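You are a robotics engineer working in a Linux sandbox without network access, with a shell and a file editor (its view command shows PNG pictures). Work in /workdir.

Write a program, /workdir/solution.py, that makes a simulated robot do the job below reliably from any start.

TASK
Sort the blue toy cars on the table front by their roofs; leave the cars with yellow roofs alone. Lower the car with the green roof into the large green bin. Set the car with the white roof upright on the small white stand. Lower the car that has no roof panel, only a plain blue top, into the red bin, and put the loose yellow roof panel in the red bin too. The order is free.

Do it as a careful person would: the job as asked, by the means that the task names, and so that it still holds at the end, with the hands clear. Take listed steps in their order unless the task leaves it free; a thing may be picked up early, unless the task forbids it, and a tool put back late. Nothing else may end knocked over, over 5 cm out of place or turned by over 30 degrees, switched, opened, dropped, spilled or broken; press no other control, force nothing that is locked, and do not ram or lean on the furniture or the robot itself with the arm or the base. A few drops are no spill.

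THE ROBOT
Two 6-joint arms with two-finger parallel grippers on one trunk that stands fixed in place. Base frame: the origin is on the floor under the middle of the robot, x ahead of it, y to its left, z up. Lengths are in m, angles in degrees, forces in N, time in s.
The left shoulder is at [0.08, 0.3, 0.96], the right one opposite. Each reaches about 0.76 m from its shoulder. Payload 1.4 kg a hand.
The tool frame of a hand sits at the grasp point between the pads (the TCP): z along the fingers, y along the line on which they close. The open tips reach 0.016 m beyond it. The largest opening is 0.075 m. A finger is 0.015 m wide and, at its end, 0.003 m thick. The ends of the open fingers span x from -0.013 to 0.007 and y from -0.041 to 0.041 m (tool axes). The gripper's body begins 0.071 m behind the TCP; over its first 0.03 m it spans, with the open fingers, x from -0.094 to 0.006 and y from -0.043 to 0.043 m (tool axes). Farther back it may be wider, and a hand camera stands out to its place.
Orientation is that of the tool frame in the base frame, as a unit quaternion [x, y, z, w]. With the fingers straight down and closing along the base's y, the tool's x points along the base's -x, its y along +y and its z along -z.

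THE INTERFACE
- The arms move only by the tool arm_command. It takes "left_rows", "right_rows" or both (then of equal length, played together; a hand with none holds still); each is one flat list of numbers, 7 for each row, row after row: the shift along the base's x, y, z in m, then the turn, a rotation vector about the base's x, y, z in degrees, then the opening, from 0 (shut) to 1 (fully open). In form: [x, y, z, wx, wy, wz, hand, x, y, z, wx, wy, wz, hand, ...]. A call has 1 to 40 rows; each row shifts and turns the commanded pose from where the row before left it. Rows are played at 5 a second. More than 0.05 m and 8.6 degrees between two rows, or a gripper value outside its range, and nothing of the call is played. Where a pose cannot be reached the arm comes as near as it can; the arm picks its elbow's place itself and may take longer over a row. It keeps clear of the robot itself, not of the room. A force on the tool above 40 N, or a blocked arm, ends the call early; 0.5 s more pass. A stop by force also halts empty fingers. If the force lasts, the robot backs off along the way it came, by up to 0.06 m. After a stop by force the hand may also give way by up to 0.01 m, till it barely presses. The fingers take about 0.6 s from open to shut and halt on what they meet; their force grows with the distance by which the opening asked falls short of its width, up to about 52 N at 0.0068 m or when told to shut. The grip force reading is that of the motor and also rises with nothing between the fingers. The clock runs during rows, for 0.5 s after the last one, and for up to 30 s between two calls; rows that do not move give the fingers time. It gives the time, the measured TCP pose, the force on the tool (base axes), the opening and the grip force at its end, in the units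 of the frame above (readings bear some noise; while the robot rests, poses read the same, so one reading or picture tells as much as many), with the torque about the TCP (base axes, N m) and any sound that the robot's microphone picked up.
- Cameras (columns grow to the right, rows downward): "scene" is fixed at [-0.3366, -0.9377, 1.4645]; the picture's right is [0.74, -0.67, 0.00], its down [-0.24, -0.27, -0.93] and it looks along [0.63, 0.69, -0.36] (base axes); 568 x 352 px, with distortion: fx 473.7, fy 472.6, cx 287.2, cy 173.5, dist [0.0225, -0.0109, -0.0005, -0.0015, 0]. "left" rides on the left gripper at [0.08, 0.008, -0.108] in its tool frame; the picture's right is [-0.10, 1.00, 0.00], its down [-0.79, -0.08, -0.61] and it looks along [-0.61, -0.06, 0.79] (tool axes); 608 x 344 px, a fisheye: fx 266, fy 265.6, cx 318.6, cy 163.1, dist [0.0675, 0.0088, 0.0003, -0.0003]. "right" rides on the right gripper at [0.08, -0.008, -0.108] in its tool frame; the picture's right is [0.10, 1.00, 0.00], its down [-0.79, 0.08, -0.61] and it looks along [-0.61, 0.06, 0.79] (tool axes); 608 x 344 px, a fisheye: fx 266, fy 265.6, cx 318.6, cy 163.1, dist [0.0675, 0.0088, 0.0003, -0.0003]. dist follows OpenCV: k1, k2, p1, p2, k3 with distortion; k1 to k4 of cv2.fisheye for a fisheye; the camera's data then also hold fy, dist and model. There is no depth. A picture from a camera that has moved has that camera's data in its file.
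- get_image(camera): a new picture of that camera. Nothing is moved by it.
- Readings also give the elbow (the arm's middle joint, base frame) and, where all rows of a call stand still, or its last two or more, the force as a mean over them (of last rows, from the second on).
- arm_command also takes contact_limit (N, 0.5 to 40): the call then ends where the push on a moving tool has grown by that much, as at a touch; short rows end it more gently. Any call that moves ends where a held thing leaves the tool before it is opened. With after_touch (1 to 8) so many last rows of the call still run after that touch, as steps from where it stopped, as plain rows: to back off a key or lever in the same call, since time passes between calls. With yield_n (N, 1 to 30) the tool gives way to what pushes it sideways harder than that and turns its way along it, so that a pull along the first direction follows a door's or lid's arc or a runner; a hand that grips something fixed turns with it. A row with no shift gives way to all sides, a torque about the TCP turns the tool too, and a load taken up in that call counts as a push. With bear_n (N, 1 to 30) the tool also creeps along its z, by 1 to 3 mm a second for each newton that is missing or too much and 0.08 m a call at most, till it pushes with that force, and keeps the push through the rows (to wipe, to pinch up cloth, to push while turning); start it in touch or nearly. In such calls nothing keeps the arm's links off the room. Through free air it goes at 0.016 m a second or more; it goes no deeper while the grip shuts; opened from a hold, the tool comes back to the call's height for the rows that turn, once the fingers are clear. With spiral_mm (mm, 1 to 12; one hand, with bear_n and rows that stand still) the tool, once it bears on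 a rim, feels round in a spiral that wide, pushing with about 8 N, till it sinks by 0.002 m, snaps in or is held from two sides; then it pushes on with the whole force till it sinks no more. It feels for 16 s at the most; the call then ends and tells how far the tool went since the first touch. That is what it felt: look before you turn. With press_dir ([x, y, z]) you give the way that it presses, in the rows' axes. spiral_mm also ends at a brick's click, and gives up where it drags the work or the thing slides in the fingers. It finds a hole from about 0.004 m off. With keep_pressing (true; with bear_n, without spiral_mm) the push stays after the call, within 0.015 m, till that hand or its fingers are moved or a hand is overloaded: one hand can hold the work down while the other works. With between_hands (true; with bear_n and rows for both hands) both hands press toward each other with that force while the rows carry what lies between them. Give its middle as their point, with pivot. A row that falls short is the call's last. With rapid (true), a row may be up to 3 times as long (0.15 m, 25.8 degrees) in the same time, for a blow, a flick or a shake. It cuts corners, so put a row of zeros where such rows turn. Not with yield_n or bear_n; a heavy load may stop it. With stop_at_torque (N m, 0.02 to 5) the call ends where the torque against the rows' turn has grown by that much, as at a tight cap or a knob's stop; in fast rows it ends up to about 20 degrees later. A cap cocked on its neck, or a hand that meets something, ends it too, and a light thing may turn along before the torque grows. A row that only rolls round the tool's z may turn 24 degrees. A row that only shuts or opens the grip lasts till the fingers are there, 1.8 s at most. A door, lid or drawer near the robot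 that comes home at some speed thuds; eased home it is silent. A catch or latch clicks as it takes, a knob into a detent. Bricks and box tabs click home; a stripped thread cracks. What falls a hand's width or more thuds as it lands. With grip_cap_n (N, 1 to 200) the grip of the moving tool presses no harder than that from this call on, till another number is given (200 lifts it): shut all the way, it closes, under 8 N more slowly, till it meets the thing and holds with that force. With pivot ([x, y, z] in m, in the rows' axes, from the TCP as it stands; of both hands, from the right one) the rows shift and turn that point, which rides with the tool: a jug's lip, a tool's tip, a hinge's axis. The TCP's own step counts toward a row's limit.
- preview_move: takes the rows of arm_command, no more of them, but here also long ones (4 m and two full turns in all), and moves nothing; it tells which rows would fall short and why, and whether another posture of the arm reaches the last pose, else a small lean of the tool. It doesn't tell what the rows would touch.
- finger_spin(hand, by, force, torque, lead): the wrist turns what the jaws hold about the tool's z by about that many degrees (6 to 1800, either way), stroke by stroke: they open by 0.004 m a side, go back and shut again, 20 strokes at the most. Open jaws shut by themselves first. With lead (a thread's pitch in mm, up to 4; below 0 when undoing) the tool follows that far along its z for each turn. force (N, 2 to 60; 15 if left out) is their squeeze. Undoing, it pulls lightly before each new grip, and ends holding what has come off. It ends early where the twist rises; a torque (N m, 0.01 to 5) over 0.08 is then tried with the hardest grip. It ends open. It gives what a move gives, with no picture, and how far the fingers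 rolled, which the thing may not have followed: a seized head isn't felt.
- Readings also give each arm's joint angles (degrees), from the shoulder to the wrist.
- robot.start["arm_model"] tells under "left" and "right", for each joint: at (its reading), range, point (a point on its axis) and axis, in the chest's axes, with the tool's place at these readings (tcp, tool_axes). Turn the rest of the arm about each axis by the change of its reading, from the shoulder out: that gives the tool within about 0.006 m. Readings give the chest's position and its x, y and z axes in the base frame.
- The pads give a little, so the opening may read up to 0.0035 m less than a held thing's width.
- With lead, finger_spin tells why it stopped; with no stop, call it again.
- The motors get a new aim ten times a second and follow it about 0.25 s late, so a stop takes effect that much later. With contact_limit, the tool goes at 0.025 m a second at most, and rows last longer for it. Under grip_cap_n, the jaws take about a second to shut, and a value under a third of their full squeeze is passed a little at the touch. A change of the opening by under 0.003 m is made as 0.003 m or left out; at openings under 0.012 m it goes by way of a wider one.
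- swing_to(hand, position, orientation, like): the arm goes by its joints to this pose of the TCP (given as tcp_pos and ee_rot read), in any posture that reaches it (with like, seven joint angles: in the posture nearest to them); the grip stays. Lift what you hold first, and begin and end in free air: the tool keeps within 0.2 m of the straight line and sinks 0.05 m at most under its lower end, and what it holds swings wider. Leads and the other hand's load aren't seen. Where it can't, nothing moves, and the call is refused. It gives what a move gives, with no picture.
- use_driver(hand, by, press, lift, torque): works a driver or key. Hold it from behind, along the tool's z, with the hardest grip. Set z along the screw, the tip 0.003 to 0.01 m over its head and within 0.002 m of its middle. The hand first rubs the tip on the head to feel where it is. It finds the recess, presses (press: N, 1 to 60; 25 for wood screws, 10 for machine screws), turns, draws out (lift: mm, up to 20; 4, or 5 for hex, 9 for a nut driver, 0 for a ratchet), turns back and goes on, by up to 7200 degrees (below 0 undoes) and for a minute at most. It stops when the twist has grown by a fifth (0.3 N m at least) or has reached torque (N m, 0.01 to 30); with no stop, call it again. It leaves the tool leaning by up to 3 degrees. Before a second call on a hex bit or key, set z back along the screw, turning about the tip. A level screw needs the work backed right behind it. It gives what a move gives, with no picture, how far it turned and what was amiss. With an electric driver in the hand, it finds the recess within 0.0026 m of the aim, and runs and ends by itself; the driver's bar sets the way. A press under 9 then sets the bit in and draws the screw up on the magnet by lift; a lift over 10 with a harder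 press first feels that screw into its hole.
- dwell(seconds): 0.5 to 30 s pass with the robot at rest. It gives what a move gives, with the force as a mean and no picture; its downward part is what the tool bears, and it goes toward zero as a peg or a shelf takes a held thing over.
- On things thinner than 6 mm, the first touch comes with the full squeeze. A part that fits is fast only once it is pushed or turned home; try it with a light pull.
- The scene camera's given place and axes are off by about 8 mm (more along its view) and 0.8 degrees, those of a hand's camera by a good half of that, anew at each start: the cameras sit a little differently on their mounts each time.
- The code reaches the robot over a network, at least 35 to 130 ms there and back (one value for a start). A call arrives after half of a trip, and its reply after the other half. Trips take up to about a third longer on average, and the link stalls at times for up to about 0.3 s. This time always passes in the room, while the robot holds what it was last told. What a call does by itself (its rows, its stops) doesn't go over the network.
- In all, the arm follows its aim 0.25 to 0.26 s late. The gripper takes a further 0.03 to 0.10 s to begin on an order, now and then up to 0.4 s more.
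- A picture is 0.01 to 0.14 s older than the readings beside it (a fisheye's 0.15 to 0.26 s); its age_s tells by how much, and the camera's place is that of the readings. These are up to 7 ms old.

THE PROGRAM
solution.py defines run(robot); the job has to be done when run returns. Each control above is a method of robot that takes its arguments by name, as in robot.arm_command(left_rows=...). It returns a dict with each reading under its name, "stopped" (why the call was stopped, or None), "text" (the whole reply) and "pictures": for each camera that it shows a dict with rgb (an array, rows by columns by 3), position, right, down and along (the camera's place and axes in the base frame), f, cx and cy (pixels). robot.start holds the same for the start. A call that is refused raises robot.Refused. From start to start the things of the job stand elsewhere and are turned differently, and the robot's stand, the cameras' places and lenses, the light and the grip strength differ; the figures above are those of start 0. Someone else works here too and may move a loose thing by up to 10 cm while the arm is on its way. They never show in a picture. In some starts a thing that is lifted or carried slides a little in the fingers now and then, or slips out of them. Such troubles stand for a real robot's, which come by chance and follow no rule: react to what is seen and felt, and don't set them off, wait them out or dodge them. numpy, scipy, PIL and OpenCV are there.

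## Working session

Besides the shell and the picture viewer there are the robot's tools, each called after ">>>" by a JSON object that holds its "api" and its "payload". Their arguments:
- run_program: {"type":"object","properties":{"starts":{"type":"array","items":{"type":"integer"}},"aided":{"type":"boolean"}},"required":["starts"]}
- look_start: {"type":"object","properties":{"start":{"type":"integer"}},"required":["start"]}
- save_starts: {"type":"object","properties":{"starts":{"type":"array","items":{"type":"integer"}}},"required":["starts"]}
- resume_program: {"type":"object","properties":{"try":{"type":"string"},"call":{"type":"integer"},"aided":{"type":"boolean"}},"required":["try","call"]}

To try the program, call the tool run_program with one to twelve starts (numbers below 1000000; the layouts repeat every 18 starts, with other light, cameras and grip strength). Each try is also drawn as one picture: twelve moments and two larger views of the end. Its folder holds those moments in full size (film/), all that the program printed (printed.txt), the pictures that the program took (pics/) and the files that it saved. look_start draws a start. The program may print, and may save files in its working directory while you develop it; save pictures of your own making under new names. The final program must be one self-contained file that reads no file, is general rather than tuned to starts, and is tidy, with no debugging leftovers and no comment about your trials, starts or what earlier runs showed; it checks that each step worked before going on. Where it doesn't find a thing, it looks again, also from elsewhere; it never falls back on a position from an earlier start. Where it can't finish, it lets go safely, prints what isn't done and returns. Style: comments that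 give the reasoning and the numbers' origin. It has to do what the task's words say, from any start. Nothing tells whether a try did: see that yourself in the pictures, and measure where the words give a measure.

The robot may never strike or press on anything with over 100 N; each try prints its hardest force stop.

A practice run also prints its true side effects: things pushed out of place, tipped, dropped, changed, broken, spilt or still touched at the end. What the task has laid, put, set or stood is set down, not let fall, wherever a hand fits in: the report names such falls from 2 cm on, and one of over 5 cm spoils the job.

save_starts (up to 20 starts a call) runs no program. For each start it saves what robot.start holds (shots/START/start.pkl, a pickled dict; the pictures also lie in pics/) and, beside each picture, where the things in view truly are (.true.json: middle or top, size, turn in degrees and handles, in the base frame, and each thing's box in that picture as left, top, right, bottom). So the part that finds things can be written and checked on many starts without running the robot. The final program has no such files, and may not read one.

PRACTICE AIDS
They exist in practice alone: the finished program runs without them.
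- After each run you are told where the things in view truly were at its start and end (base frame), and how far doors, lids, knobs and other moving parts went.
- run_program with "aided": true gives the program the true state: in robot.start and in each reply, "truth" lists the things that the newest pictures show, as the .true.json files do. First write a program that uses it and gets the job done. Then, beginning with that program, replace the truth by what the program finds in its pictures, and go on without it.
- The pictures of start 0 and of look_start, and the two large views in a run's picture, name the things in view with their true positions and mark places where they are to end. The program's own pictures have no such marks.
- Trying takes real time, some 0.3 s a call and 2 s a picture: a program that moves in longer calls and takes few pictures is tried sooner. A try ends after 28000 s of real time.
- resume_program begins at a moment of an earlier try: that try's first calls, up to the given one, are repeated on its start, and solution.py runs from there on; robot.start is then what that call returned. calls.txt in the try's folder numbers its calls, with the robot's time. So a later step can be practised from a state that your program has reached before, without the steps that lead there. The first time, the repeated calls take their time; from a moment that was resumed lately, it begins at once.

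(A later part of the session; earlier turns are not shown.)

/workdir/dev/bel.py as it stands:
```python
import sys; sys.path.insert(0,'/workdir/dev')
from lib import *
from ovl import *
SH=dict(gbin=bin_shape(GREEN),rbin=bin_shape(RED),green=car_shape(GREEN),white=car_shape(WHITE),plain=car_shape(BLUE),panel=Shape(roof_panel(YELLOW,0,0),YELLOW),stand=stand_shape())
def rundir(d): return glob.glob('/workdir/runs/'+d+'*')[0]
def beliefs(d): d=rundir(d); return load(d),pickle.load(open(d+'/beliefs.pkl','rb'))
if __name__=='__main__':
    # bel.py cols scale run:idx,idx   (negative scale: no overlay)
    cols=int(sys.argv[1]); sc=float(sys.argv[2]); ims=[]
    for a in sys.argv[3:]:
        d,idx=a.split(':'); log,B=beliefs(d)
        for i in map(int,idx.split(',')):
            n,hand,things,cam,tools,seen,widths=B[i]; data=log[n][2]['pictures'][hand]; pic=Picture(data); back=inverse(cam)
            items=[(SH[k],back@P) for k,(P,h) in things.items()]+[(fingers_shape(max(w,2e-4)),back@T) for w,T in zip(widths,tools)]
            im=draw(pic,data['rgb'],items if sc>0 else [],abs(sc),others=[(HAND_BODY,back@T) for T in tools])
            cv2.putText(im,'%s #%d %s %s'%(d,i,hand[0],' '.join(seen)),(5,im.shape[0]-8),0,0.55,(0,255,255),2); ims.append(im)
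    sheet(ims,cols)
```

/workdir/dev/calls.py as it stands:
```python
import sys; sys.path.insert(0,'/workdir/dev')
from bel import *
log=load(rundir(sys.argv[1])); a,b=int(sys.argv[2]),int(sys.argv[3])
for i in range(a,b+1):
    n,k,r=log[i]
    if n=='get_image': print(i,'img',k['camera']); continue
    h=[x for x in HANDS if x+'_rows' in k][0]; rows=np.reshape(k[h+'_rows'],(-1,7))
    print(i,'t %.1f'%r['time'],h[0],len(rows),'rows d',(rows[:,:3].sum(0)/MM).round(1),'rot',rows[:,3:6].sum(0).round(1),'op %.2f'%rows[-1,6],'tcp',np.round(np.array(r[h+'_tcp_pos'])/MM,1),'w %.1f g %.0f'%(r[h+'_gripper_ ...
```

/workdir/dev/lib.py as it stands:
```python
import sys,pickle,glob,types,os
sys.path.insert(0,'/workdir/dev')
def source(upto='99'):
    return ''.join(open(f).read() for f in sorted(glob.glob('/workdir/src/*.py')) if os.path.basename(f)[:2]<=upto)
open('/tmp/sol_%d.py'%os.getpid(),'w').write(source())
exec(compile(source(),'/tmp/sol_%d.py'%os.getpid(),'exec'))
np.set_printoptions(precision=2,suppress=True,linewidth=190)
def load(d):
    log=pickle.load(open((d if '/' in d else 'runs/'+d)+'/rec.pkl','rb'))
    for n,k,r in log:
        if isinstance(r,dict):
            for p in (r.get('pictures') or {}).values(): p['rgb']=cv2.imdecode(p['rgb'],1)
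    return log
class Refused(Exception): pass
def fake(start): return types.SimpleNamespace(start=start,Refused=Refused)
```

>>> {"api": "run_program", "payload": {"starts": [1,10,47,12,13,15,16,17], "aided": true}}

```text
start 1: the program ran to its end; ended at 650 s after 358 calls; force stops 0; side effects: none; picture: runs/020_start1/film.png
truly, at the start (base frame, m): toy car middle [0.575, -0.095, 0.885], turned -90.0 degrees; good parts bin middle [0.604, -0.255, 0.912], turned 90.0 degrees; toy car middle [0.575, -0.42, 0.885], turned -90.0 degrees; car stand top [0.787, 0.042, 0.888], turned -35.0 degrees; toy car middle [0.561, 0.118, 0.888], turned -24.0 degrees; reject bin middle [0.682, 0.392, 0.912], turned 44.0 degrees; car roof middle [0.588, 0.06, 0.853], turned -90.0 degrees; rear right wheel middle [0.548, 0.179, 0.867], turned to -4.7 degrees (shut 0.0, open 360.0); roof screw middle [0.572, 0.142, 0.914], turned -24.0 degrees; front right wheel middle [0.507, 0.088, 0.873], turned to -0.7 degrees (shut 0.0, open 360.0); bonnet screw middle [0.548, 0.089, 0.899], turned -24.0 degrees; rear left wheel middle [0.615, 0.149, 0.867], turned to -0.9 degrees (shut 0.0, open 360.0); front left wheel middle [0.526, -0.457, 0.867], turned to 0.0 degrees (shut 0.0, open 360.0); front left wheel middle [0.574, 0.058, 0.873], turned to 11.6 degrees (shut 0.0, open 360.0); bonnet screw middle [0.542, -0.095, 0.893], turned -90.0 degrees; car roof middle [0.592, -0.42, 0.911], turned -90.0 degrees
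truly, at the end (base frame, m): toy car middle [0.592, -0.266, 0.889], turned -89.0 degrees; good parts bin middle [0.604, -0.255, 0.912], turned 90.0 degrees; toy car middle [0.786, 0.041, 0.915], turned -34.0 degrees; car stand top [0.787, 0.042, 0.888], turned -35.0 degrees; toy car middle [0.678, 0.412, 0.889], turned -134.0 degrees; reject bin middle [0.681, 0.392, 0.912], turned 44.0 degrees; car roof middle [0.609, -0.265, 0.915], turned -89.0 degrees
truly, parts that move: rear right wheel turns from 0 (shut) to 360 (open) degrees: -4.7 at the start, -29.6 to 0 on the way, -3.6 at the end; front right wheel turns from 0 (shut) to 360 (open) degrees: -0.7 at the start, -22.2 to 3.2 on the way, -3 at the end; rear left wheel turns from 0 (shut) to 360 (open) degrees: -0.9 at the start, -24.6 to 0.3 on the way, -1.8 at the end; front left wheel turns from 0 (shut) to 360 (open) degrees: 0 at the start, 0 to 0 on the way, 0 at the end; front left wheel turns from 0 (shut) to 360 (open) degrees: 11.6 at the start, 11.6 to 11.6 on the way, 11.6 at the end; front left wheel turns from 0 (shut) to 360 (open) degrees: 0 at the start, -14.4 to 63.3 on the way, 63.3 at the end; front left wheel turns from 0 (shut) to 360 (open) degrees: 0.1 at the start, 0.1 to 0.1 on the way, 0.1 at the end; front right wheel turns from 0 (shut) to 360 (open) degrees: -0.7 at the start, -0.7 to -0.7 on the way, -0.7 at the end
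the fingers have too little of the car with no roof panel
the fingers have too little of the car with no roof panel
the red bin is not where it was
Done: the car with the green roof to the green bin
Done: the loose yellow roof panel to the red bin
Done: the car with no roof panel to the red bin
Done: the car with the white roof to the white stand

start 10: the program ran to its end; ended at 443 s after 255 calls; force stops 2, the hardest at 40 N; side effects: none; picture: runs/020_start10/film.png
truly, at the start (base frame, m): toy car middle [0.475, -0.095, 0.885], turned -90.0 degrees; good parts bin middle [0.505, -0.25, 0.912], turned -90.0 degrees; toy car middle [0.475, -0.42, 0.885], turned -90.0 degrees; car stand top [0.687, 0.042, 0.888], turned -35.0 degrees; toy car middle [0.479, 0.158, 0.885], turned 54.0 degrees; reject bin middle [0.593, 0.416, 0.912], turned -69.0 degrees; car roof middle [0.486, 0.058, 0.853], turned -90.0 degrees; rear left wheel middle [0.459, 0.218, 0.867], turned to -9.4 degrees (shut 0.0, open 360.0); rear right wheel middle [0.416, 0.158, 0.867], turned to -20.0 degrees (shut 0.0, open 360.0); front left wheel middle [0.426, -0.457, 0.867], turned to 0.0 degrees (shut 0.0, open 360.0); car roof middle [0.492, -0.42, 0.911], turned -90.0 degrees; front left wheel middle [0.54, 0.159, 0.867], turned to -9.0 degrees (shut 0.0, open 360.0); front right wheel middle [0.498, 0.1, 0.867], turned to -24.7 degrees (shut 0.0, open 360.0); front left wheel middle [0.473, 0.575, 0.878], turned to 0.1 degrees (shut 0.0, open 360.0); bonnet screw middle [0.485, 0.612, 0.907], turned -90.0 degrees; car roof middle [0.532, 0.611, 0.933], turned -90.0 degrees
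truly, at the end (base frame, m): toy car middle [0.505, -0.247, 0.889], turned -83.0 degrees; good parts bin middle [0.505, -0.25, 0.912], turned -90.0 degrees; toy car middle [0.687, 0.043, 0.915], turned -36.0 degrees; car stand top [0.687, 0.042, 0.888], turned -35.0 degrees; toy car middle [0.547, 0.355, 0.889], turned 113.0 degrees; reject bin middle [0.553, 0.366, 0.912], turned -70.0 degrees; car roof middle [0.522, -0.245, 0.915], turned -83.0 degrees; front left wheel middle [0.473, 0.575, 0.878], turned to 0.1 degrees (shut 0.0, open 360.0); bonnet screw middle [0.485, 0.612, 0.907], turned -90.0 degrees; car roof middle [0.532, 0.611, 0.933], turned -90.0 degrees
truly, parts that move: rear left wheel turns from 0 (shut) to 360 (open) degrees: -9.4 at the start, -20.5 to 1.6 on the way, -20.5 at the end; rear right wheel turns from 0 (shut) to 360 (open) degrees: -20 at the start, -20 to 0.1 on the way, -2.1 at the end; front left wheel turns from 0 (shut) to 360 (open) degrees: 0 at the start, 0 to 0 on the way, 0 at the end; front left wheel turns from 0 (shut) to 360 (open) degrees: -9 at the start, -9 to -9 on the way, -9 at the end; front right wheel turns from 0 (shut) to 360 (open) degrees: -24.7 at the start, -24.7 to 1.9 on the way, 1.9 at the end; front left wheel turns from 0 (shut) to 360 (open) degrees: 0.1 at the start, 0.1 to 0.1 on the way, 0.1 at the end; front left wheel turns from 0 (shut) to 360 (open) degrees: 0 at the start, 0 to 0 on the way, 0 at the end; front right wheel turns from 0 (shut) to 360 (open) degrees: 0 at the start, 0 to 0 on the way, 0 at the end
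the loose yellow roof panel is not in the hand as it should be
the right arm was stopped: stopped in row 37 (right hand): the arm was blocked (hand on something outside); the commanded pose is now the measured one
the right arm was stopped: stopped in row 9 (right hand): the force on the tool passed its limit at 40 N (the readings are from after the stop); the commanded pose is now the measured one
the right arm was stopped: stopped in row 5 (right hand): the force on the tool passed its limit at 40 N (the readings are from after the stop); the commanded pose is now the measured one
Done: the car with the green roof to the green bin
Done: the loose yellow roof panel to the red bin
Done: the car with no roof panel to the red bin
Done: the car with the white roof to the white stand

start 47: the program ran to its end; ended at 279 s after 165 calls; force stops 0; side effects: none; picture: runs/020_start47/film.png
truly, at the start (base frame, m): toy car middle [0.425, -0.095, 0.885], turned -90.0 degrees; good parts bin middle [0.468, -0.247, 0.912], turned 80.0 degrees; toy car middle [0.425, -0.42, 0.885], turned -90.0 degrees; car stand top [0.637, 0.042, 0.888], turned -35.0 degrees; toy car middle [0.422, 0.15, 0.885], turned 127.0 degrees; reject bin middle [0.48, 0.334, 0.912], turned -89.0 degrees; car roof middle [0.437, 0.051, 0.853], turned -96.0 degrees; front right wheel middle [0.376, -0.383, 0.867], turned to 0.0 degrees (shut 0.0, open 360.0); front left wheel middle [0.376, -0.457, 0.867], turned to 0.0 degrees (shut 0.0, open 360.0); car roof middle [0.442, -0.42, 0.911], turned -90.0 degrees; rear left wheel middle [0.476, -0.457, 0.867], turned to 0.0 degrees (shut 0.0, open 360.0); front left wheel middle [0.376, -0.132, 0.867], turned to 0.0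 degrees (shut 0.0, open 360.0); front left wheel middle [0.423, 0.575, 0.878], turned to 0.1 degrees (shut 0.0, open 360.0); spare screw middle [0.57, -0.376, 0.858], turned 10.0 degrees; spare screw middle [0.58, -0.388, 0.859], turned -55.0 degrees; spare screw middle [0.58, -0.406, 0.858], turned -130.0 degrees
truly, at the end (base frame, m): toy car middle [0.469, -0.253, 0.889], turned -105.0 degrees; good parts bin middle [0.468, -0.247, 0.912], turned 80.0 degrees; toy car middle [0.637, 0.041, 0.915], turned -35.0 degrees; toy car middle [0.491, 0.342, 0.889], turned 94.0 degrees; reject bin middle [0.48, 0.334, 0.912], turned -89.0 degrees; car roof middle [0.486, -0.257, 0.915], turned -105.0 degrees; front left wheel middle [0.423, 0.575, 0.878], turned to 0.1 degrees (shut 0.0, open 360.0); spare screw middle [0.57, -0.376, 0.858], turned 10.0 degrees; spare screw middle [0.58, -0.388, 0.859], turned -55.0 degrees; spare screw middle [0.589, -0.375, 0.858], turned -70.0 degrees; car roof middle [0.482, 0.611, 0.933], turned -90.0 degrees; spare screw middle [0.58, -0.406, 0.858], turned -130.0 degrees; direction switch middle [0.666, -0.415, 1.039], slid to -0.005 (shut -0.005, open 0.005); parts tray middle [0.582, -0.4, 0.862], turned -92.0 degrees; roof screw middle [0.488, 0.611, 0.935], turned -90.0 degrees; spare screw middle [0.594, -0.388, 0.858], turned 15.0 degrees
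truly, parts that move: front right wheel turns from 0 (shut) to 360 (open) degrees: 0 at the start, -1.8 to 19.2 on the way, 17.7 at the end; front left wheel turns from 0 (shut) to 360 (open) degrees: 0 at the start, 0 to 0 on the way, 0 at the end; rear left wheel turns from 0 (shut) to 360 (open) degrees: 0 at the start, 0 to 1.1 on the way, -0 at the end; front left wheel turns from 0 (shut) to 360 (open) degrees: 0 at the start, 0 to 0 on the way, 0 at the end; front left wheel turns from 0 (shut) to 360 (open) degrees: 0.1 at the start, 0.1 to 0.1 on the way, 0.1 at the end; rear left wheel turns from 0 (shut) to 360 (open) degrees: 0.9 at the start, 0.9 to 0.9 on the way, 0.9 at the end; rear right wheel turns from 0 (shut) to 360 (open) degrees: -8.6 at the start, -8.6 to 1.1 on the way, 0.6 at the end; rear left wheel turns from 0 (shut) to 360 (open) degrees: 0 at the start, 0 to 0 on the way, 0 at the end
Done: the car with the green roof to the green bin
Done: the loose yellow roof panel to the red bin
Done: the car with no roof panel to the red bin
Done: the car with the white roof to the white stand

start 12: the program ran to its end; ended at 328 s after 203 calls; force stops 0; side effects: none; picture: runs/020_start12/film.png
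truly, at the start (base frame, m): toy car middle [0.475, -0.095, 0.885], turned -90.0 degrees; good parts bin middle [0.551, -0.239, 0.912], turned -89.0 degrees; toy car middle [0.475, -0.42, 0.885], turned -90.0 degrees; car stand top [0.687, 0.042, 0.888], turned -35.0 degrees; toy car middle [0.498, 0.143, 0.888], turned 32.0 degrees; reject bin middle [0.507, 0.371, 0.912], turned -93.0 degrees; car roof middle [0.488, 0.06, 0.853], turned -89.0 degrees; rear right wheel middle [0.441, 0.165, 0.867], turned to -0.6 degrees (shut 0.0, open 360.0); roof screw middle [0.485, 0.165, 0.914], turned 32.0 degrees; front right wheel middle [0.494, 0.081, 0.873], turned to 11.6 degrees (shut 0.0, open 360.0); front left wheel middle [0.426, -0.457, 0.867], turned to 0.0 degrees (shut 0.0, open 360.0); front left wheel middle [0.426, -0.132, 0.867], turned to 0.0 degrees (shut 0.0, open 360.0); car roof middle [0.492, -0.42, 0.911], turned -90.0 degrees; roof screw middle [0.499, -0.42, 0.912], turned -90.0 degrees; bonnet screw middle [0.442, -0.095, 0.893], turned -90.0 degrees; front right wheel middle [0.426, -0.058, 0.867], turned to 0.0 degrees (shut 0.0, open 360.0)
truly, at the end (base frame, m): toy car middle [0.559, -0.232, 0.889], turned -83.0 degrees; good parts bin middle [0.551, -0.239, 0.912], turned -89.0 degrees; toy car middle [0.684, 0.041, 0.915], turned -35.0 degrees; car stand top [0.687, 0.042, 0.888], turned -35.0 degrees; reject bin middle [0.507, 0.371, 0.912], turned -93.0 degrees; car roof middle [0.576, -0.23, 0.915], turned -83.0 degrees
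truly, parts that move: rear right wheel turns from 0 (shut) to 360 (open) degrees: -0.6 at the start, -19.2 to 0 on the way, -2 at the end; front right wheel turns from 0 (shut) to 360 (open) degrees: 11.6 at the start, 11.6 to 11.6 on the way, 11.6 at the end; front left wheel turns from 0 (shut) to 360 (open) degrees: 0 at the start, 0 to 0 on the way, 0 at the end; front left wheel turns from 0 (shut) to 360 (open) degrees: 0 at the start, 0 to 0 on the way, 0 at the end; front right wheel turns from 0 (shut) to 360 (open) degrees: 0 at the start, 0 to 0 on the way, 0 at the end; front right wheel turns from 0 (shut) to 360 (open) degrees: 0 at the start, -17.4 to 26.6 on the way, 26.6 at the end; rear left wheel turns from 0 (shut) to 360 (open) degrees: 0 at the start, -11.3 to 0.3 on the way, -0.2 at the end; front right wheel turns from 0 (shut) to 360 (open) degrees: 0 at the start, 0 to 0 on the way, 0 at the end
Done: the car with the green roof to the green bin
Done: the loose yellow roof panel to the red bin
Done: the car with no roof panel to the red bin
Done: the car with the white roof to the white stand

start 13: the program ran to its end; ended at 255 s after 147 calls; force stops 0; side effects: none; picture: runs/020_start13/film.png
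truly, at the start (base frame, m): toy car middle [0.475, -0.145, 0.885], turned -90.0 degrees; good parts bin middle [0.505, -0.3, 0.912], turned -90.0 degrees; toy car middle [0.475, -0.47, 0.885], turned -90.0 degrees; car stand top [0.687, -0.008, 0.888], turned -35.0 degrees; toy car middle [0.468, 0.162, 0.885], turned -65.0 degrees; reject bin middle [0.505, 0.394, 0.912], turned 110.0 degrees; car roof middle [0.488, 0.01, 0.853], turned -90.0 degrees; front right wheel middle [0.408, 0.175, 0.867], turned to 0.3 degrees (shut 0.0, open 360.0); front left wheel middle [0.426, -0.182, 0.867], turned to 0.0 degrees (shut 0.0, open 360.0); roof screw middle [0.499, -0.145, 0.912], turned -90.0 degrees; car roof middle [0.492, -0.145, 0.911], turned -90.0 degrees; bonnet screw middle [0.442, -0.145, 0.893], turned -90.0 degrees; car roof middle [0.492, -0.47, 0.911], turned -90.0 degrees; rear right wheel middle [0.526, -0.108, 0.867], turned to 0.0 degrees (shut 0.0, open 360.0); rear right wheel middle [0.499, 0.217, 0.867], turned to 0.3 degrees (shut 0.0, open 360.0); front right wheel middle [0.426, -0.108, 0.867], turned to 0.0 degrees (shut 0.0, open 360.0)
truly, at the end (base frame, m): toy car middle [0.571, -0.293, 0.889], turned -97.0 degrees; good parts bin middle [0.562, -0.289, 0.912], turned -90.0 degrees; toy car middle [0.687, -0.009, 0.915], turned -36.0 degrees; reject bin middle [0.505, 0.394, 0.912], turned 110.0 degrees; car roof middle [0.588, -0.296, 0.915], turned -97.0 degrees
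truly, parts that move: front right wheel turns from 0 (shut) to 360 (open) degrees: 0.3 at the start, 0.3 to 0.3 on the way, 0.3 at the end; front left wheel turns from 0 (shut) to 360 (open) degrees: 0 at the start, -4.4 to 0.3 on the way, -4.4 at the end; rear right wheel turns from 0 (shut) to 360 (open) degrees: 0 at the start, 0 to 0 on the way, 0 at the end; rear right wheel turns from 0 (shut) to 360 (open) degrees: 0.3 at the start, 0.3 to 0.3 on the way, 0.3 at the end; front right wheel turns from 0 (shut) to 360 (open) degrees: 0 at the start, 0 to 0 on the way, 0 at the end; rear right wheel turns from 0 (shut) to 360 (open) degrees: 0 at the start, -35 to 0.3 on the way, 0.2 at the end; front right wheel turns from 0 (shut) to 360 (open) degrees: 0 at the start, -17.1 to 0.3 on the way, -3.2 at the end; rear left wheel turns from 0 (shut) to 360 (open) degrees: 0 at the start, -19.1 to 0.4 on the way, -0 at the end
Done: the car with the green roof to the green bin
Done: the loose yellow roof panel to the red bin
Done: the car with no roof panel to the red bin
Done: the car with the white roof to the white stand

start 15: the program ran to its end; ended at 296 s after 162 calls; force stops 0; side effects: none; picture: runs/020_start15/film.png
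truly, at the start (base frame, m): toy car middle [0.475, -0.095, 0.885], turned -90.0 degrees; good parts bin middle [0.539, -0.265, 0.912], turned -90.0 degrees; toy car middle [0.475, -0.42, 0.885], turned -90.0 degrees; car stand top [0.687, 0.042, 0.888], turned -35.0 degrees; toy car middle [0.479, 0.155, 0.885], turned -100.0 degrees; reject bin middle [0.587, 0.433, 0.912], turned 108.0 degrees; car roof middle [0.488, 0.06, 0.853], turned -90.0 degrees; front left wheel middle [0.426, -0.457, 0.867], turned to 0.0 degrees (shut 0.0, open 360.0); bonnet screw middle [0.446, 0.161, 0.893], turned -100.0 degrees; front left wheel middle [0.426, -0.132, 0.867], turned to 0.0 degrees (shut 0.0, open 360.0); front left wheel middle [0.424, 0.127, 0.867], turned to 0.3 degrees (shut 0.0, open 360.0); car roof middle [0.492, -0.42, 0.911], turned -90.0 degrees; roof screw middle [0.503, 0.151, 0.912], turned -100.0 degrees; bonnet screw middle [0.442, -0.095, 0.893], turned -90.0 degrees; rear left wheel middle [0.526, -0.457, 0.867], turned to 0.0 degrees (shut 0.0, open 360.0); front right wheel middle [0.426, -0.058, 0.867], turned to 0.0 degrees (shut 0.0, open 360.0)
truly, at the end (base frame, m): toy car middle [0.549, -0.27, 0.889], turned -98.0 degrees; good parts bin middle [0.539, -0.265, 0.912], turned -91.0 degrees; toy car middle [0.686, 0.04, 0.915], turned -35.0 degrees; car stand top [0.687, 0.042, 0.888], turned -35.0 degrees; reject bin middle [0.587, 0.433, 0.912], turned 108.0 degrees; front left wheel middle [0.495, -0.3, 0.871], turned to -17.4 degrees (shut 0.0, open 360.0); car roof middle [0.566, -0.273, 0.915], turned -98.0 degrees; front left wheel middle [0.473, 0.575, 0.878], turned to 0.1 degrees (shut 0.0, open 360.0); car roof middle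 [0.532, 0.611, 0.933], turned -90.0 degrees
truly, parts that move: front left wheel turns from 0 (shut) to 360 (open) degrees: 0 at the start, 0 to 0 on the way, 0 at the end; front left wheel turns from 0 (shut) to 360 (open) degrees: 0 at the start, -1.4 to 0 on the way, -1.4 at the end; front left wheel turns from 0 (shut) to 360 (open) degrees: 0.3 at the start, 0.3 to 0.3 on the way, 0.3 at the end; rear left wheel turns from 0 (shut) to 360 (open) degrees: 0 at the start, -0.4 to 0.3 on the way, 0 at the end; front right wheel turns from 0 (shut) to 360 (open) degrees: 0 at the start, -16.8 to 16.6 on the way, -3.5 at the end; rear left wheel turns from 0 (shut) to 360 (open) degrees: 0 at the start, 0 to 0 on the way, 0 at the end; rear left wheel turns from 0 (shut) to 360 (open) degrees: 0 at the start, 0 to 0 on the way, 0 at the end; front left wheel turns from 0 (shut) to 360 (open) degrees: 0.1 at the start, 0.1 to 0.1 on the way, 0.1 at the end
Done: the car with the green roof to the green bin
Done: the loose yellow roof panel to the red bin
Done: the car with no roof panel to the red bin
Done: the car with the white roof to the white stand

start 16: the program ran to its end; ended at 243 s after 149 calls; force stops 0; side effects: none; picture: runs/020_start16/film.png
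truly, at the start (base frame, m): toy car middle [0.475, -0.045, 0.885], turned -90.0 degrees; good parts bin middle [0.505, -0.2, 0.912], turned -90.0 degrees; toy car middle [0.475, -0.37, 0.885], turned -90.0 degrees; car stand top [0.687, 0.092, 0.888], turned -35.0 degrees; toy car middle [0.507, 0.21, 0.885], turned 60.0 degrees; reject bin middle [0.488, 0.446, 0.912], turned 78.0 degrees; car roof middle [0.488, 0.11, 0.853], turned -90.0 degrees; rear right wheel middle [0.444, 0.204, 0.867], turned to 0.3 degrees (shut 0.0, open 360.0); front left wheel middle [0.426, -0.407, 0.867], turned to 0.0 degrees (shut 0.0, open 360.0); front right wheel middle [0.426, -0.333, 0.867], turned to 0.0 degrees (shut 0.0, open 360.0); bonnet screw middle [0.442, -0.37, 0.893], turned -90.0 degrees; bonnet screw middle [0.536, 0.193, 0.893], turned 60.0 degrees; front right wheel middle [0.531, 0.154, 0.867], turned to 0.3 degrees (shut 0.0, open 360.0); car roof middle [0.492, -0.37, 0.911], turned -90.0 degrees; rear left wheel middle [0.526, -0.407, 0.867], turned to 0.0 degrees (shut 0.0, open 360.0); front right wheel middle [0.426, -0.008, 0.867], turned to 0.0 degrees (shut 0.0, open 360.0)
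truly, at the end (base frame, m): toy car middle [0.508, -0.195, 0.889], turned -83.0 degrees; good parts bin middle [0.505, -0.2, 0.912], turned -90.0 degrees; toy car middle [0.688, 0.089, 0.915], turned -37.0 degrees; car stand top [0.687, 0.092, 0.888], turned -35.0 degrees; reject bin middle [0.488, 0.446, 0.912], turned 78.0 degrees; front left wheel middle [0.464, -0.238, 0.871], turned to 11.6 degrees (shut 0.0, open 360.0); car roof middle [0.526, -0.193, 0.915], turned -83.0 degrees; spare screw middle [0.62, -0.326, 0.858], turned 10.0 degrees
truly, parts that move: rear right wheel turns from 0 (shut) to 360 (open) degrees: 0.3 at the start, -8.8 to 3.6 on the way, -8.8 at the end; front left wheel turns from 0 (shut) to 360 (open) degrees: 0 at the start, -5 to 11.6 on the way, 11.6 at the end; front right wheel turns from 0 (shut) to 360 (open) degrees: 0 at the start, 0 to 0 on the way, 0 at the end; front right wheel turns from 0 (shut) to 360 (open) degrees: 0.3 at the start, 0.3 to 0.3 on the way, 0.3 at the end; rear left wheel turns from 0 (shut) to 360 (open) degrees: 0 at the start, 0 to 0.3 on the way, -0 at the end; front right wheel turns from 0 (shut) to 360 (open) degrees: 0 at the start, 0 to 0 on the way, 0 at the end; front left wheel turns from 0 (shut) to 360 (open) degrees: 0 at the start, 0 to 0 on the way, 0 at the end; front right wheel turns from 0 (shut) to 360 (open) degrees: 0 at the start, -2.7 to 6.5 on the way, 6.5 at the end
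Done: the car with the green roof to the green bin
Done: the loose yellow roof panel to the red bin
Done: the car with no roof panel to the red bin
Done: the car with the white roof to the white stand

start 17: the program ran to its end; ended at 299 s after 189 calls; force stops 0; side effects: none; picture: runs/020_start17/film.png
truly, at the start (base frame, m): toy car middle [0.475, -0.045, 0.885], turned -90.0 degrees; good parts bin middle [0.505, -0.2, 0.912], turned -90.0 degrees; toy car middle [0.475, -0.37, 0.885], turned -90.0 degrees; car stand top [0.687, 0.092, 0.888], turned -35.0 degrees; toy car middle [0.488, 0.174, 0.885], turned -99.0 degrees; reject bin middle [0.537, 0.418, 0.912], turned -24.0 degrees; car roof middle [0.488, 0.11, 0.853], turned -90.0 degrees; front left wheel middle [0.426, -0.407, 0.867], turned to 0.0 degrees (shut 0.0, open 360.0); front left wheel middle [0.434, 0.145, 0.867], turned to 0.3 degrees (shut 0.0, open 360.0); car roof middle [0.492, -0.37, 0.911], turned -90.0 degrees; roof screw middle [0.499, -0.37, 0.912], turned -90.0 degrees; rear left wheel middle [0.526, -0.407, 0.867], turned to 0.0 degrees (shut 0.0, open 360.0); roof screw middle [0.512, 0.17, 0.912], turned -99.0 degrees; rear left wheel middle [0.533, 0.129, 0.867], turned to 0.3 degrees (shut 0.0, open 360.0); front left wheel middle [0.426, -0.082, 0.867], turned to 0.0 degrees (shut 0.0, open 360.0); front right wheel middle [0.426, -0.008, 0.867], turned to 0.0 degrees (shut 0.0, open 360.0)
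truly, at the end (base frame, m): toy car middle [0.512, -0.203, 0.889], turned -98.0 degrees; good parts bin middle [0.505, -0.2, 0.912], turned -90.0 degrees; toy car middle [0.686, 0.09, 0.915], turned -34.0 degrees; car stand top [0.687, 0.092, 0.888], turned -35.0 degrees; toy car middle [0.538, 0.43, 0.889], turned -19.0 degrees; reject bin middle [0.537, 0.418, 0.912], turned -24.0 degrees; front left wheel middle [0.458, -0.233, 0.871], turned to 0.7 degrees (shut 0.0, open 360.0); car roof middle [0.529, -0.206, 0.915], turned -98.0 degrees; rear right wheel middle [0.52, 0.49, 0.871], turned to -12.7 degrees (shut 0.0, open 360.0); spare screw middle [0.62, -0.326, 0.858], turned 10.0 degrees
truly, parts that move: front left wheel turns from 0 (shut) to 360 (open) degrees: 0 at the start, 0 to 0 on the way, 0 at the end; front left wheel turns from 0 (shut) to 360 (open) degrees: 0.3 at the start, 0.3 to 0.3 on the way, 0.3 at the end; rear left wheel turns from 0 (shut) to 360 (open) degrees: 0 at the start, 0 to 0 on the way, 0 at the end; rear left wheel turns from 0 (shut) to 360 (open) degrees: 0.3 at the start, 0.3 to 0.3 on the way, 0.3 at the end; front left wheel turns from 0 (shut) to 360 (open) degrees: 0 at the start, 0 to 0.9 on the way, 0.9 at the end; front right wheel turns from 0 (shut) to 360 (open) degrees: 0 at the start, -2.5 to 0.3 on the way, -2.5 at the end; rear left wheel turns from 0 (shut) to 360 (open) degrees: 0 at the start, -17.1 to 0.4 on the way, -17.1 at the end; top drawer slides from 0 (shut) to 380 (open) mm: 0 at the start, 0 to 0 on the way, 0 at the end
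Done: the car with the green roof to the green bin
Done: the loose yellow roof panel to the red bin
Done: the car with no roof panel to the red bin
Done: the car with the white roof to the white stand
```

```bash
cd /workdir && sed -n '/TAKE panel/,$p' runs/020_start10/trace.txt | cut -c1-120; for d in runs/020_start{47,12,13,15,16,17,1}; do echo "== $d"; grep -E "^plan|TROUBLE" $d/trace.txt | cut -c1-70 | paste -sd'|' ; done
```

```text
TAKE panel
  look#30 call 82 l tcp [0.488 0.066 0.912] w 74.9 stand gbin plain panel
  look#31 call 84 l tcp [0.487 0.063 0.874] w 74.9 stand plain panel
  look#32 call 87 l tcp [0.486 0.068 0.873] w 74.9 stand plain panel
  look#33 call 91 l tcp [0.485 0.07  0.889] w 43.9 stand plain panel
SET_DOWN panel
  look#34 call 93 l tcp [0.594 0.378 1.011] w 43.9 rbin
TROUBLE the loose yellow roof panel is not in the hand as it should be
  look#35 call 97 l tcp [0.488 0.066 0.893] w 43.9 stand plain panel
  look#36 call 104 l tcp [0.487 0.069 0.892] w 43.9 stand gbin plain panel
  look#37 call 107 l tcp [0.486 0.069 0.866] w 43.9 stand panel
  look#38 call 111 l tcp [0.444 0.337 1.037] w 74.9 rbin gbin plain panel
  look#39 call 113 l tcp [0.425 0.102 1.006] w 74.9 rbin gbin plain stand panel
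plan panel left cost 0 width 45 lean 16  -> 
TAKE panel
  look#40 call 116 l tcp [0.488 0.066 0.915] w 74.9 stand plain panel
  look#41 call 119 l tcp [0.486 0.062 0.873] w 74.9 stand plain panel
  look#42 call 123 l tcp [0.485 0.061 0.894] w 43.9 stand plain panel
SET_DOWN panel
  look#43 call 125 l tcp [0.547 0.366 1.008] w 43.9 rbin panel stand
  look#44 call 127 l tcp [0.552 0.369 0.892] w 43.6 rbin panel
  look#45 call 130 l tcp [0.552 0.368 0.874] w 43.6 panel
  look#46 call 133 l tcp [0.551 0.369 0.91 ] w 55.8 rbin panel
  look#47 call 135 l tcp [0.444 0.338 1.033] w 55.8 rbin gbin plain panel
  look#48 call 137 l tcp [0.44  0.337 1.032] w 55.8 rbin gbin plain panel
  look#49 call 140 r tcp [ 0.433 -0.108  1.007] w 67.7 gbin green plain
plan plain left cost 15 width 52 lean 34  -> 
TAKE plain
  look#50 call 144 l tcp [ 0.471 -0.073  0.964] w 74.9 gbin plain rbin stand
  look#51 call 152 l tcp [ 0.471 -0.072  0.924] w 74.9 gbin plain stand
  look#52 call 156 l tcp [ 0.474 -0.073  0.945] w 50.8 gbin plain rbin stand
SET_DOWN plain
  look#53 call 158 l tcp [0.515 0.362 1.072] w 50.8 rbin plain
  look#54 call 161 l tcp [0.514 0.353 0.95 ] w 50.8 rbin plain stand
  look#55 call 164 l tcp [0.517 0.35  0.926] w 50.8 rbin plain stand
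  look#56 call 167 l tcp [0.515 0.352 0.961] w 62.6 rbin plain stand
  look#57 call 169 l tcp [0.444 0.338 1.031] w 62.6 rbin plain gbin
  look#58 call 171 l tcp [0.595 0.093 0.995] w 62.6 stand
  look#59 call 174 r tcp [ 0.418 -0.411  1.007] w 67.7 white green stand
plan white right cost 8 width 57 lean 67  -> 
  look#60 call 177 l tcp [0.624 0.187 1.028] w 62.6 rbin plain stand
TAKE white
  look#61 call 180 r tcp [ 0.474 -0.42   0.96 ] w 74.9 gbin white
  look#62 call 182 r tcp [ 0.473 -0.421  0.918] w 74.9 white gbin
  look#63 call 186 r tcp [ 0.476 -0.422  0.938] w 55.4 white gbin
SET_DOWN white
TROUBLE the right arm was stopped: stopped in row 37 (right hand): the arm was blocked (hand on something outside); the 
TROUBLE the right arm was stopped: stopped in row 9 (right hand): the force on the tool passed its limit at 40 N (the re
TROUBLE the right arm was stopped: stopped in row 5 (right hand): the force on the tool passed its limit at 40 N (the re
  look#64 call 198 r tcp [ 0.475 -0.421  0.937] w 55.4 white gbin
  look#65 call 205 r tcp [ 0.475 -0.419  0.937] w 55.4 white gbin
  look#66 call 208 r tcp [ 0.475 -0.42   0.912] w 55.4 white gbin
  look#67 call 213 l tcp [0.599 0.095 1.005] w 62.6 stand
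  look#68 call 216 r tcp [ 0.417 -0.412  1.015] w 74.5 white green stand
plan white right cost 8 width 57 lean 67  -> 
  look#69 call 219 l tcp [0.625 0.189 1.027] w 62.6 rbin plain stand
TAKE white
  look#70 call 223 r tcp [ 0.473 -0.421  0.965] w 74.5 gbin white
  look#71 call 227 r tcp [ 0.47  -0.422  0.92 ] w 74.5 white gbin
  look#72 call 231 r tcp [ 0.474 -0.421  0.921] w 74.5 white gbin
  look#73 call 235 r tcp [ 0.478 -0.42   0.948] w 55.4 white gbin
SET_DOWN white
  look#74 call 238 r tcp [0.683 0.043 0.994] w 55.4 white rbin
  look#75 call 239 l tcp [0.628 0.187 1.027] w 62.6 rbin plain white
  look#76 call 244 r tcp [0.682 0.042 0.959] w 55.4 white rbin
  look#77 call 245 l tcp [0.627 0.187 1.026] w 62.6 rbin plain white
  look#78 call 248 r tcp [0.682 0.043 0.944] w 55.4 stand white rbin
  look#79 call 251 r tcp [0.683 0.044 0.993] w 74.9 white rbin
  look#80 call 254 l tcp [0.602 0.085 1.006] w 62.6 white
== runs/020_start47
plan green right cost 10 width 57 lean 5  -> |plan plain left cost 5 width 52 lean 26 bench -> |plan plain left cost 3 width 52 lean 28  -> bench|plan panel left cost 1 width 45 lean 27  -> |plan plain left cost 11 width 52 lean 23  -> |plan white right cost 5 width 57 lean 61  -> 
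== runs/020_start12
plan green right cost 9 width 57 lean 21  -> |plan plain left cost 4 width 52 lean 30 bench -> |plan plain left cost 3 width 52 lean 32  -> bench|plan panel left cost 1 width 45 lean 23  -> |plan plain left cost 12 width 52 lean 32  -> |plan white right cost 23 width 57 lean 69  -> 
== runs/020_start13
plan green right cost 9 width 57 lean 23  -> |plan panel left cost 31 width 45 lean -5  -> |plan plain left cost 14 width 52 lean 22  -> |plan white right cost 7 width 57 lean 64  -> 
== runs/020_start15
plan green right cost 8 width 57 lean 23  -> |plan panel left cost 68 width 57 lean 34  -> |plan panel left cost 4 width 45 lean 30 bench -> |plan panel right cost 0 width 45 lean 30  -> bench|plan panel left cost 4 width 45 lean 30  -> |plan plain left cost 11 width 52 lean 15  -> |plan white right cost 14 width 57 lean 68  -> 
== runs/020_start16
plan green right cost 8 width 57 lean 34  -> |plan panel left cost 9 width 45 lean 14  -> |plan plain left cost 8 width 52 lean 18  -> |plan white right cost 45 width 57 lean 70  -> 
== runs/020_start17
plan green right cost 8 width 57 lean 31  -> |plan plain left cost 3 width 52 lean 26 bench -> |plan plain left cost 1 width 52 lean 30  -> bench|plan panel left cost 1 width 45 lean 27  -> |plan plain left cost 14 width 52 lean 48  -> |plan white right cost 41 width 57 lean 70  -> 
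== runs/020_start1
plan green right cost 21 width 57 lean 30  -> |plan plain left cost 34 width 52 lean 60 bench -> |plan plain right cost 6 width 52 lean 60  -> bench|plan panel left cost 147 width 57 lean 42  -> |plan panel left cost 206 width 45 lean 44 bench -> |plan panel left cost 19 width 45 lean 48  -> bench|plan panel left cost 48 width 57 lean 49  -> |plan panel left cost 59 width 57 lean 48 bench -> |plan panel left cost 12 width 57 lean 47  -> bench|plan plain left cost 62 width 52 lean 52  -> |plan plain left cost 726 width 52 lean 28 bench -> |plan plain left cost 7 width 52 lean 56  -> bench|TROUBLE the fingers have too little of the car with no roof panel|plan plain left cost 115 width 52 lean 68  -> |plan plain left cost 44 width 52 lean 42 bench -> |plan plain left cost 4 width 52 lean 56  -> bench|TROUBLE the fingers have too little of the car with no roof panel|plan plain left cost 78 width 52 lean 55  -> |plan plain left cost 35 width 52 lean 44 bench -> |plan plain left cost 4 width 52 lean 56  -> bench|plan plain left cost 43 width 52 lean 43  -> |TROUBLE the red bin is not where it was|plan plain left cost 42 width 52 lean 43  -> |plan white right cost 393 width 57 lean 73  -> |plan white left cost 64 width 45 lean 73 bench -> |plan white right cost 8 width 57 lean 61  -> bench|plan white left cost 81 width 45 lean 73  -> 
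```

View /workdir/runs/020_start10/film.png

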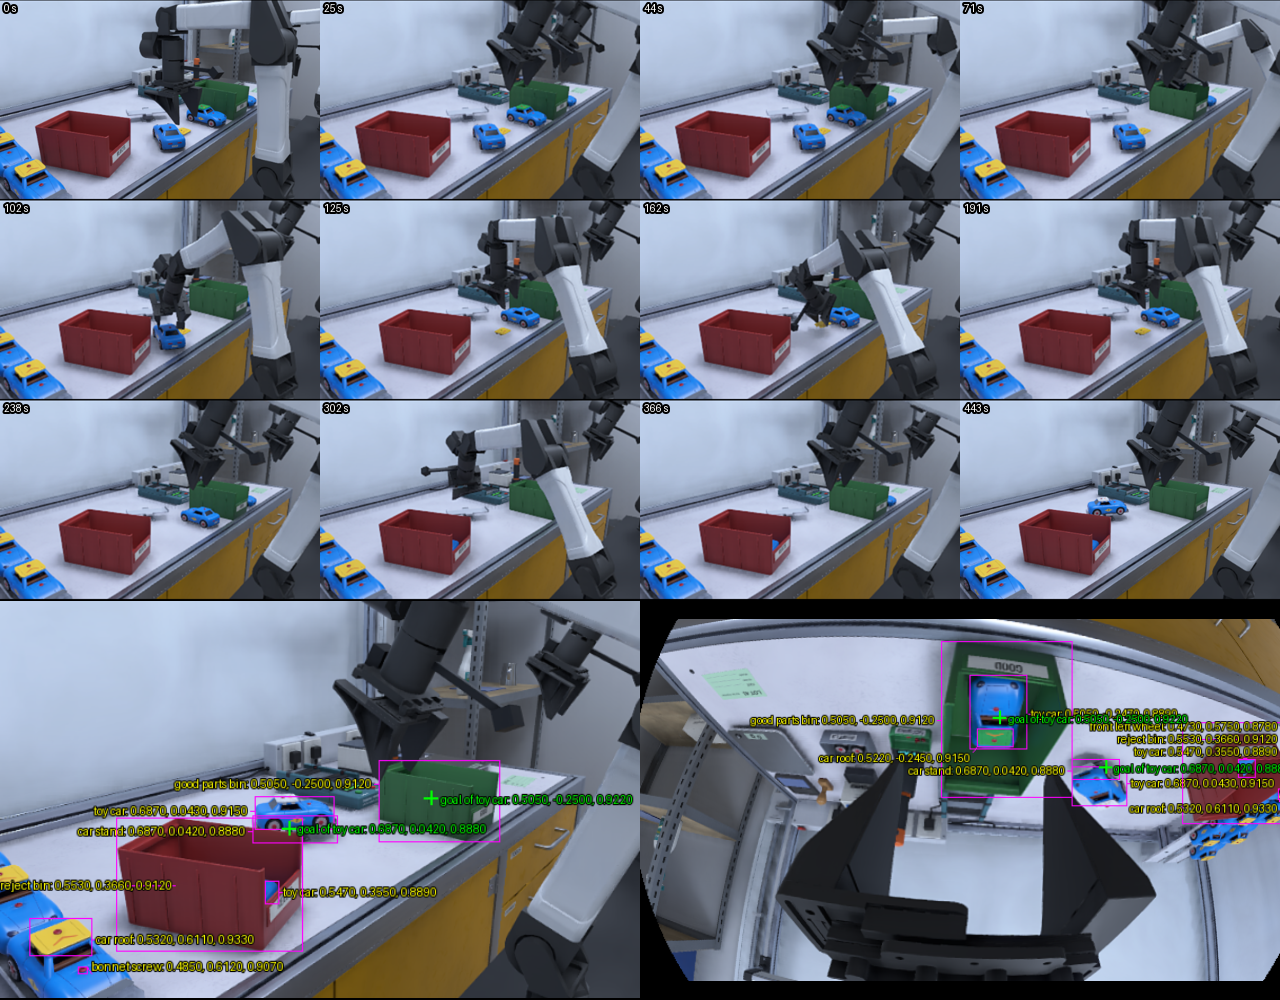

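```bash
cd /workdir && export OMP_NUM_THREADS=1; python dev/calls.py 020_start10 185 198; cat > /tmp/t.py <<'E'
import sys; sys.path.insert(0,'/workdir/dev')
from bel import *
log=load(rundir('020_start10'))
for i in (177,185,187,188,190,191,193,194,196,237):
    n,k,r=log[i]
    if n=='get_image': continue
    print(i,r['right_joint angles'],r['right_elbow'],r['left_tcp_pos'],r['left_joint angles'],r['left_wrist_force'])
print(log[187][2]['text'])
rows=np.reshape(log[187][1]['right_rows'],(-1,7)); print((np.array(log[185][2]['right_tcp_pos'])+np.cumsum(rows[:,:3],0))[::3]*1000)
E
python /tmp/t.py
```

```text
185 t 315.5 r 4 rows d [ 9.8 -2.4 50.4] rot [-1.8 -4.   0.4] op 0.00 tcp [ 472.  -424.1  952.6] w 55.4 g 53 F [-0. -1. -5.] 
186 img right
187 t 324.9 r 37 rows d [197.3 478.9  70.6] rot [-4.  -5.5 54.6] op 0.00 tcp [673.9  47.2 974.3] w 55.4 g 54 F [2. 1. 0.] stopped in row 37 (right hand): the arm 
188 t 326.2 r 4 rows d [0. 0. 0.] rot [0. 0. 0.] op 0.00 tcp [673.8  47.1 974.1] w 55.4 g 54 F [ 3.  2. -0.] 
189 t 330.2 l 17 rows d [-355.4  117.4   97.2] rot [-37.7  34.8 107. ] op 0.84 tcp [ 271.2  303.5 1129.1] w 62.6 g 0 F [ 1. -0.  3.] 
190 t 332.8 r 40 rows d [-197.4 -473.1   66.8] rot [  7.4  -4.5 -54.4] op 0.00 tcp [ 673.1   41.  1023.1] w 55.4 g 54 F [-7. -3. -2.] stopped in row 9 (right hand): the force
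191 t 334.2 r 4 rows d [0. 0. 0.] rot [0. 0. 0.] op 0.00 tcp [ 672.6   41.7 1022.2] w 55.4 g 54 F [ 0. -0. -2.] 
192 t 336.2 r 40 rows d [-196.1 -467.3   -7.8] rot [  4.6  -2.  -52.1] op 0.00 tcp [ 667.3   41.4 1029.6] w 55.4 g 54 F [3. 2. 0.] stopped in row 5 (right hand): the force
193 t 337.6 r 4 rows d [0. 0. 0.] rot [0. 0. 0.] op 0.00 tcp [ 665.7   39.4 1000.8] w 55.4 g 54 F [12.  6. -0.] 
194 t 346.5 r 40 rows d [-190.3 -467.7  -14.3] rot [  2.8  -3.1 -51.5] op 0.00 tcp [ 473.2 -423.9 1012.8] w 55.4 g 54 F [-0. -0.  1.] 
195 t 348.1 r 5 rows d [  0.4  -0.5 -51.1] rot [0.1 1.2 0.1] op 0.00 tcp [ 474.1 -425.9  962.1] w 55.4 g 54 F [ 0. -0.  1.] 
196 t 348.8 r 1 rows d [-3.   3.4 -9.3] rot [ 0.7  1.8 -0.1] op 0.00 tcp [ 470.9 -424.7  955.7] w 55.4 g 54 F [ 1. -0. -0.] 
197 t 349.6 r 1 rows d [ 0.4  2.1 -2.5] rot [0.4 0.5 0.1] op 0.00 tcp [ 470.4 -422.2  951.2] w 55.4 g 54 F [-2. -0. -1.] 
198 img right
185 [-23.7, 0.3, 0.0, 139.4, -28.8, 69.3, -9.8] [0.08, -0.309, 1.2238] [0.6232, 0.1864, 1.031] [9.3, 30.6, 0.0, 68.3, 40.4, 68.6, -105.4] [-4.1, 0.0, -0.6]
187 [24.0, 66.2, 0.0, 29.1, 17.9, 63.3, -11.3] [0.2988, -0.1931, 1.066] [0.6235, 0.1866, 1.0314] [9.3, 30.7, 0.0, 68.2, 40.4, 68.6, -105.4] [0.8, 0.6, 0.3]
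188 [24.0, 66.2, 0.0, 29.1, 17.9, 63.3, -11.3] [0.2988, -0.1931, 1.066] [0.6235, 0.1866, 1.0313] [9.3, 30.7, 0.0, 68.2, 40.4, 68.6, -105.4] [0.7, -0.5, -0.2]
190 [23.8, 64.4, 0.0, 23.4, 22.6, 64.9, -8.9] [0.2959, -0.196, 1.074] [0.2713, 0.303, 1.1291] [-1.7, -19.7, 0.0, 86.5, 84.1, 88.5, -1.3] [0.1, -0.4, -0.7]
191 [23.9, 64.3, 0.0, 23.7, 22.6, 64.8, -8.9] [0.2959, -0.196, 1.074] [0.2713, 0.3032, 1.1291] [-1.8, -19.7, 0.0, 86.5, 84.1, 88.5, -1.3] [-0.3, -0.8, -0.3]
193 [24.0, 63.3, 0.0, 27.7, 23.3, 65.3, -8.0] [0.2941, -0.1961, 1.078] [0.2713, 0.3028, 1.1292] [-1.7, -19.7, 0.0, 86.5, 84.1, 88.5, -1.3] [-0.5, 1.3, -0.5]
194 [-23.5, -7.0, 0.0, 132.9, -17.5, 69.6, -9.4] [0.0489, -0.2949, 1.2219] [0.2713, 0.3028, 1.1292] [-1.7, -19.7, 0.0, 86.5, 84.1, 88.5, -1.3] [0.0, 0.2, 0.0]
196 [-23.4, -0.4, 0.0, 139.6, -28.7, 70.2, -10.0] [0.076, -0.307, 1.2241] [0.2713, 0.3028, 1.1292] [-1.7, -19.7, 0.0, 86.5, 84.1, 88.5, -1.3] [0.5, -0.5, 0.5]
237 [24.1, 61.3, 0.0, 35.0, 10.6, 63.0, -11.0] [0.2899, -0.197, 1.087] [0.6245, 0.1879, 1.0308] [9.1, 31.9, 0.0, 65.8, 43.0, 68.5, -106.9] [-4.2, 0.0, -1.9]
time: 324.9
left_tcp_pos: [0.6235, 0.1866, 1.0314]
left_ee_rot: [0.81, 0.443, 0.138, 0.358]
left_wrist_force: [0.8, 0.6, 0.3]
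left_wrist_torque: [0.01, 0.03, -0.02]
left_gripper_width: 0.0626
left_gripper_force: 0.0
left_joint angles: [9.3, 30.7, 0.0, 68.2, 40.4, 68.6, -105.4]
left_elbow: [0.213, 0.2751, 1.187]
right_tcp_pos: [0.6739, 0.0472, 0.9743]
right_ee_rot: [-0.368, 0.736, 0.251, 0.51]
right_wrist_force: [2.2, 0.7, 0.0]
right_wrist_torque: [0.03, 0.04, -0.03]
right_gripper_width: 0.0554
right_gripper_force: 54.0
right_joint angles: [24.0, 66.2, 0.0, 29.1, 17.9, 63.3, -11.3]
right_elbow: [0.2988, -0.1931, 1.066]
right joints allow a turn about the tool's z of: [10.0, -100.0]
chest position: [0.0002, 0.0001, 0.9599]
chest axes: [[1.0, 0.0, -0.0001], [0.0, 1.0, 0.0], [0.0001, 0.0, 1.0]]
stops so far: 1
stopped in row 37 (right hand): the arm was blocked (hand on something outside); the commanded pose is now the measured one
[[ 472.21 -423.88  967.73]
 [ 470.97 -422.73 1006.28]
 [ 469.2  -421.76 1045.16]
 [ 466.99 -420.64 1084.04]
 [ 528.58 -382.53 1100.7 ]
 [ 583.18 -331.8  1115.62]
 [ 629.33 -269.04 1121.8 ]
 [ 663.39 -196.01 1119.52]
 [ 682.27 -115.52 1109.34]
 [ 683.65  -31.24 1092.1 ]
 [ 666.28   52.54 1068.85]
 [ 669.34   54.52 1029.82]
 [ 669.3    54.81 1023.22]]
```

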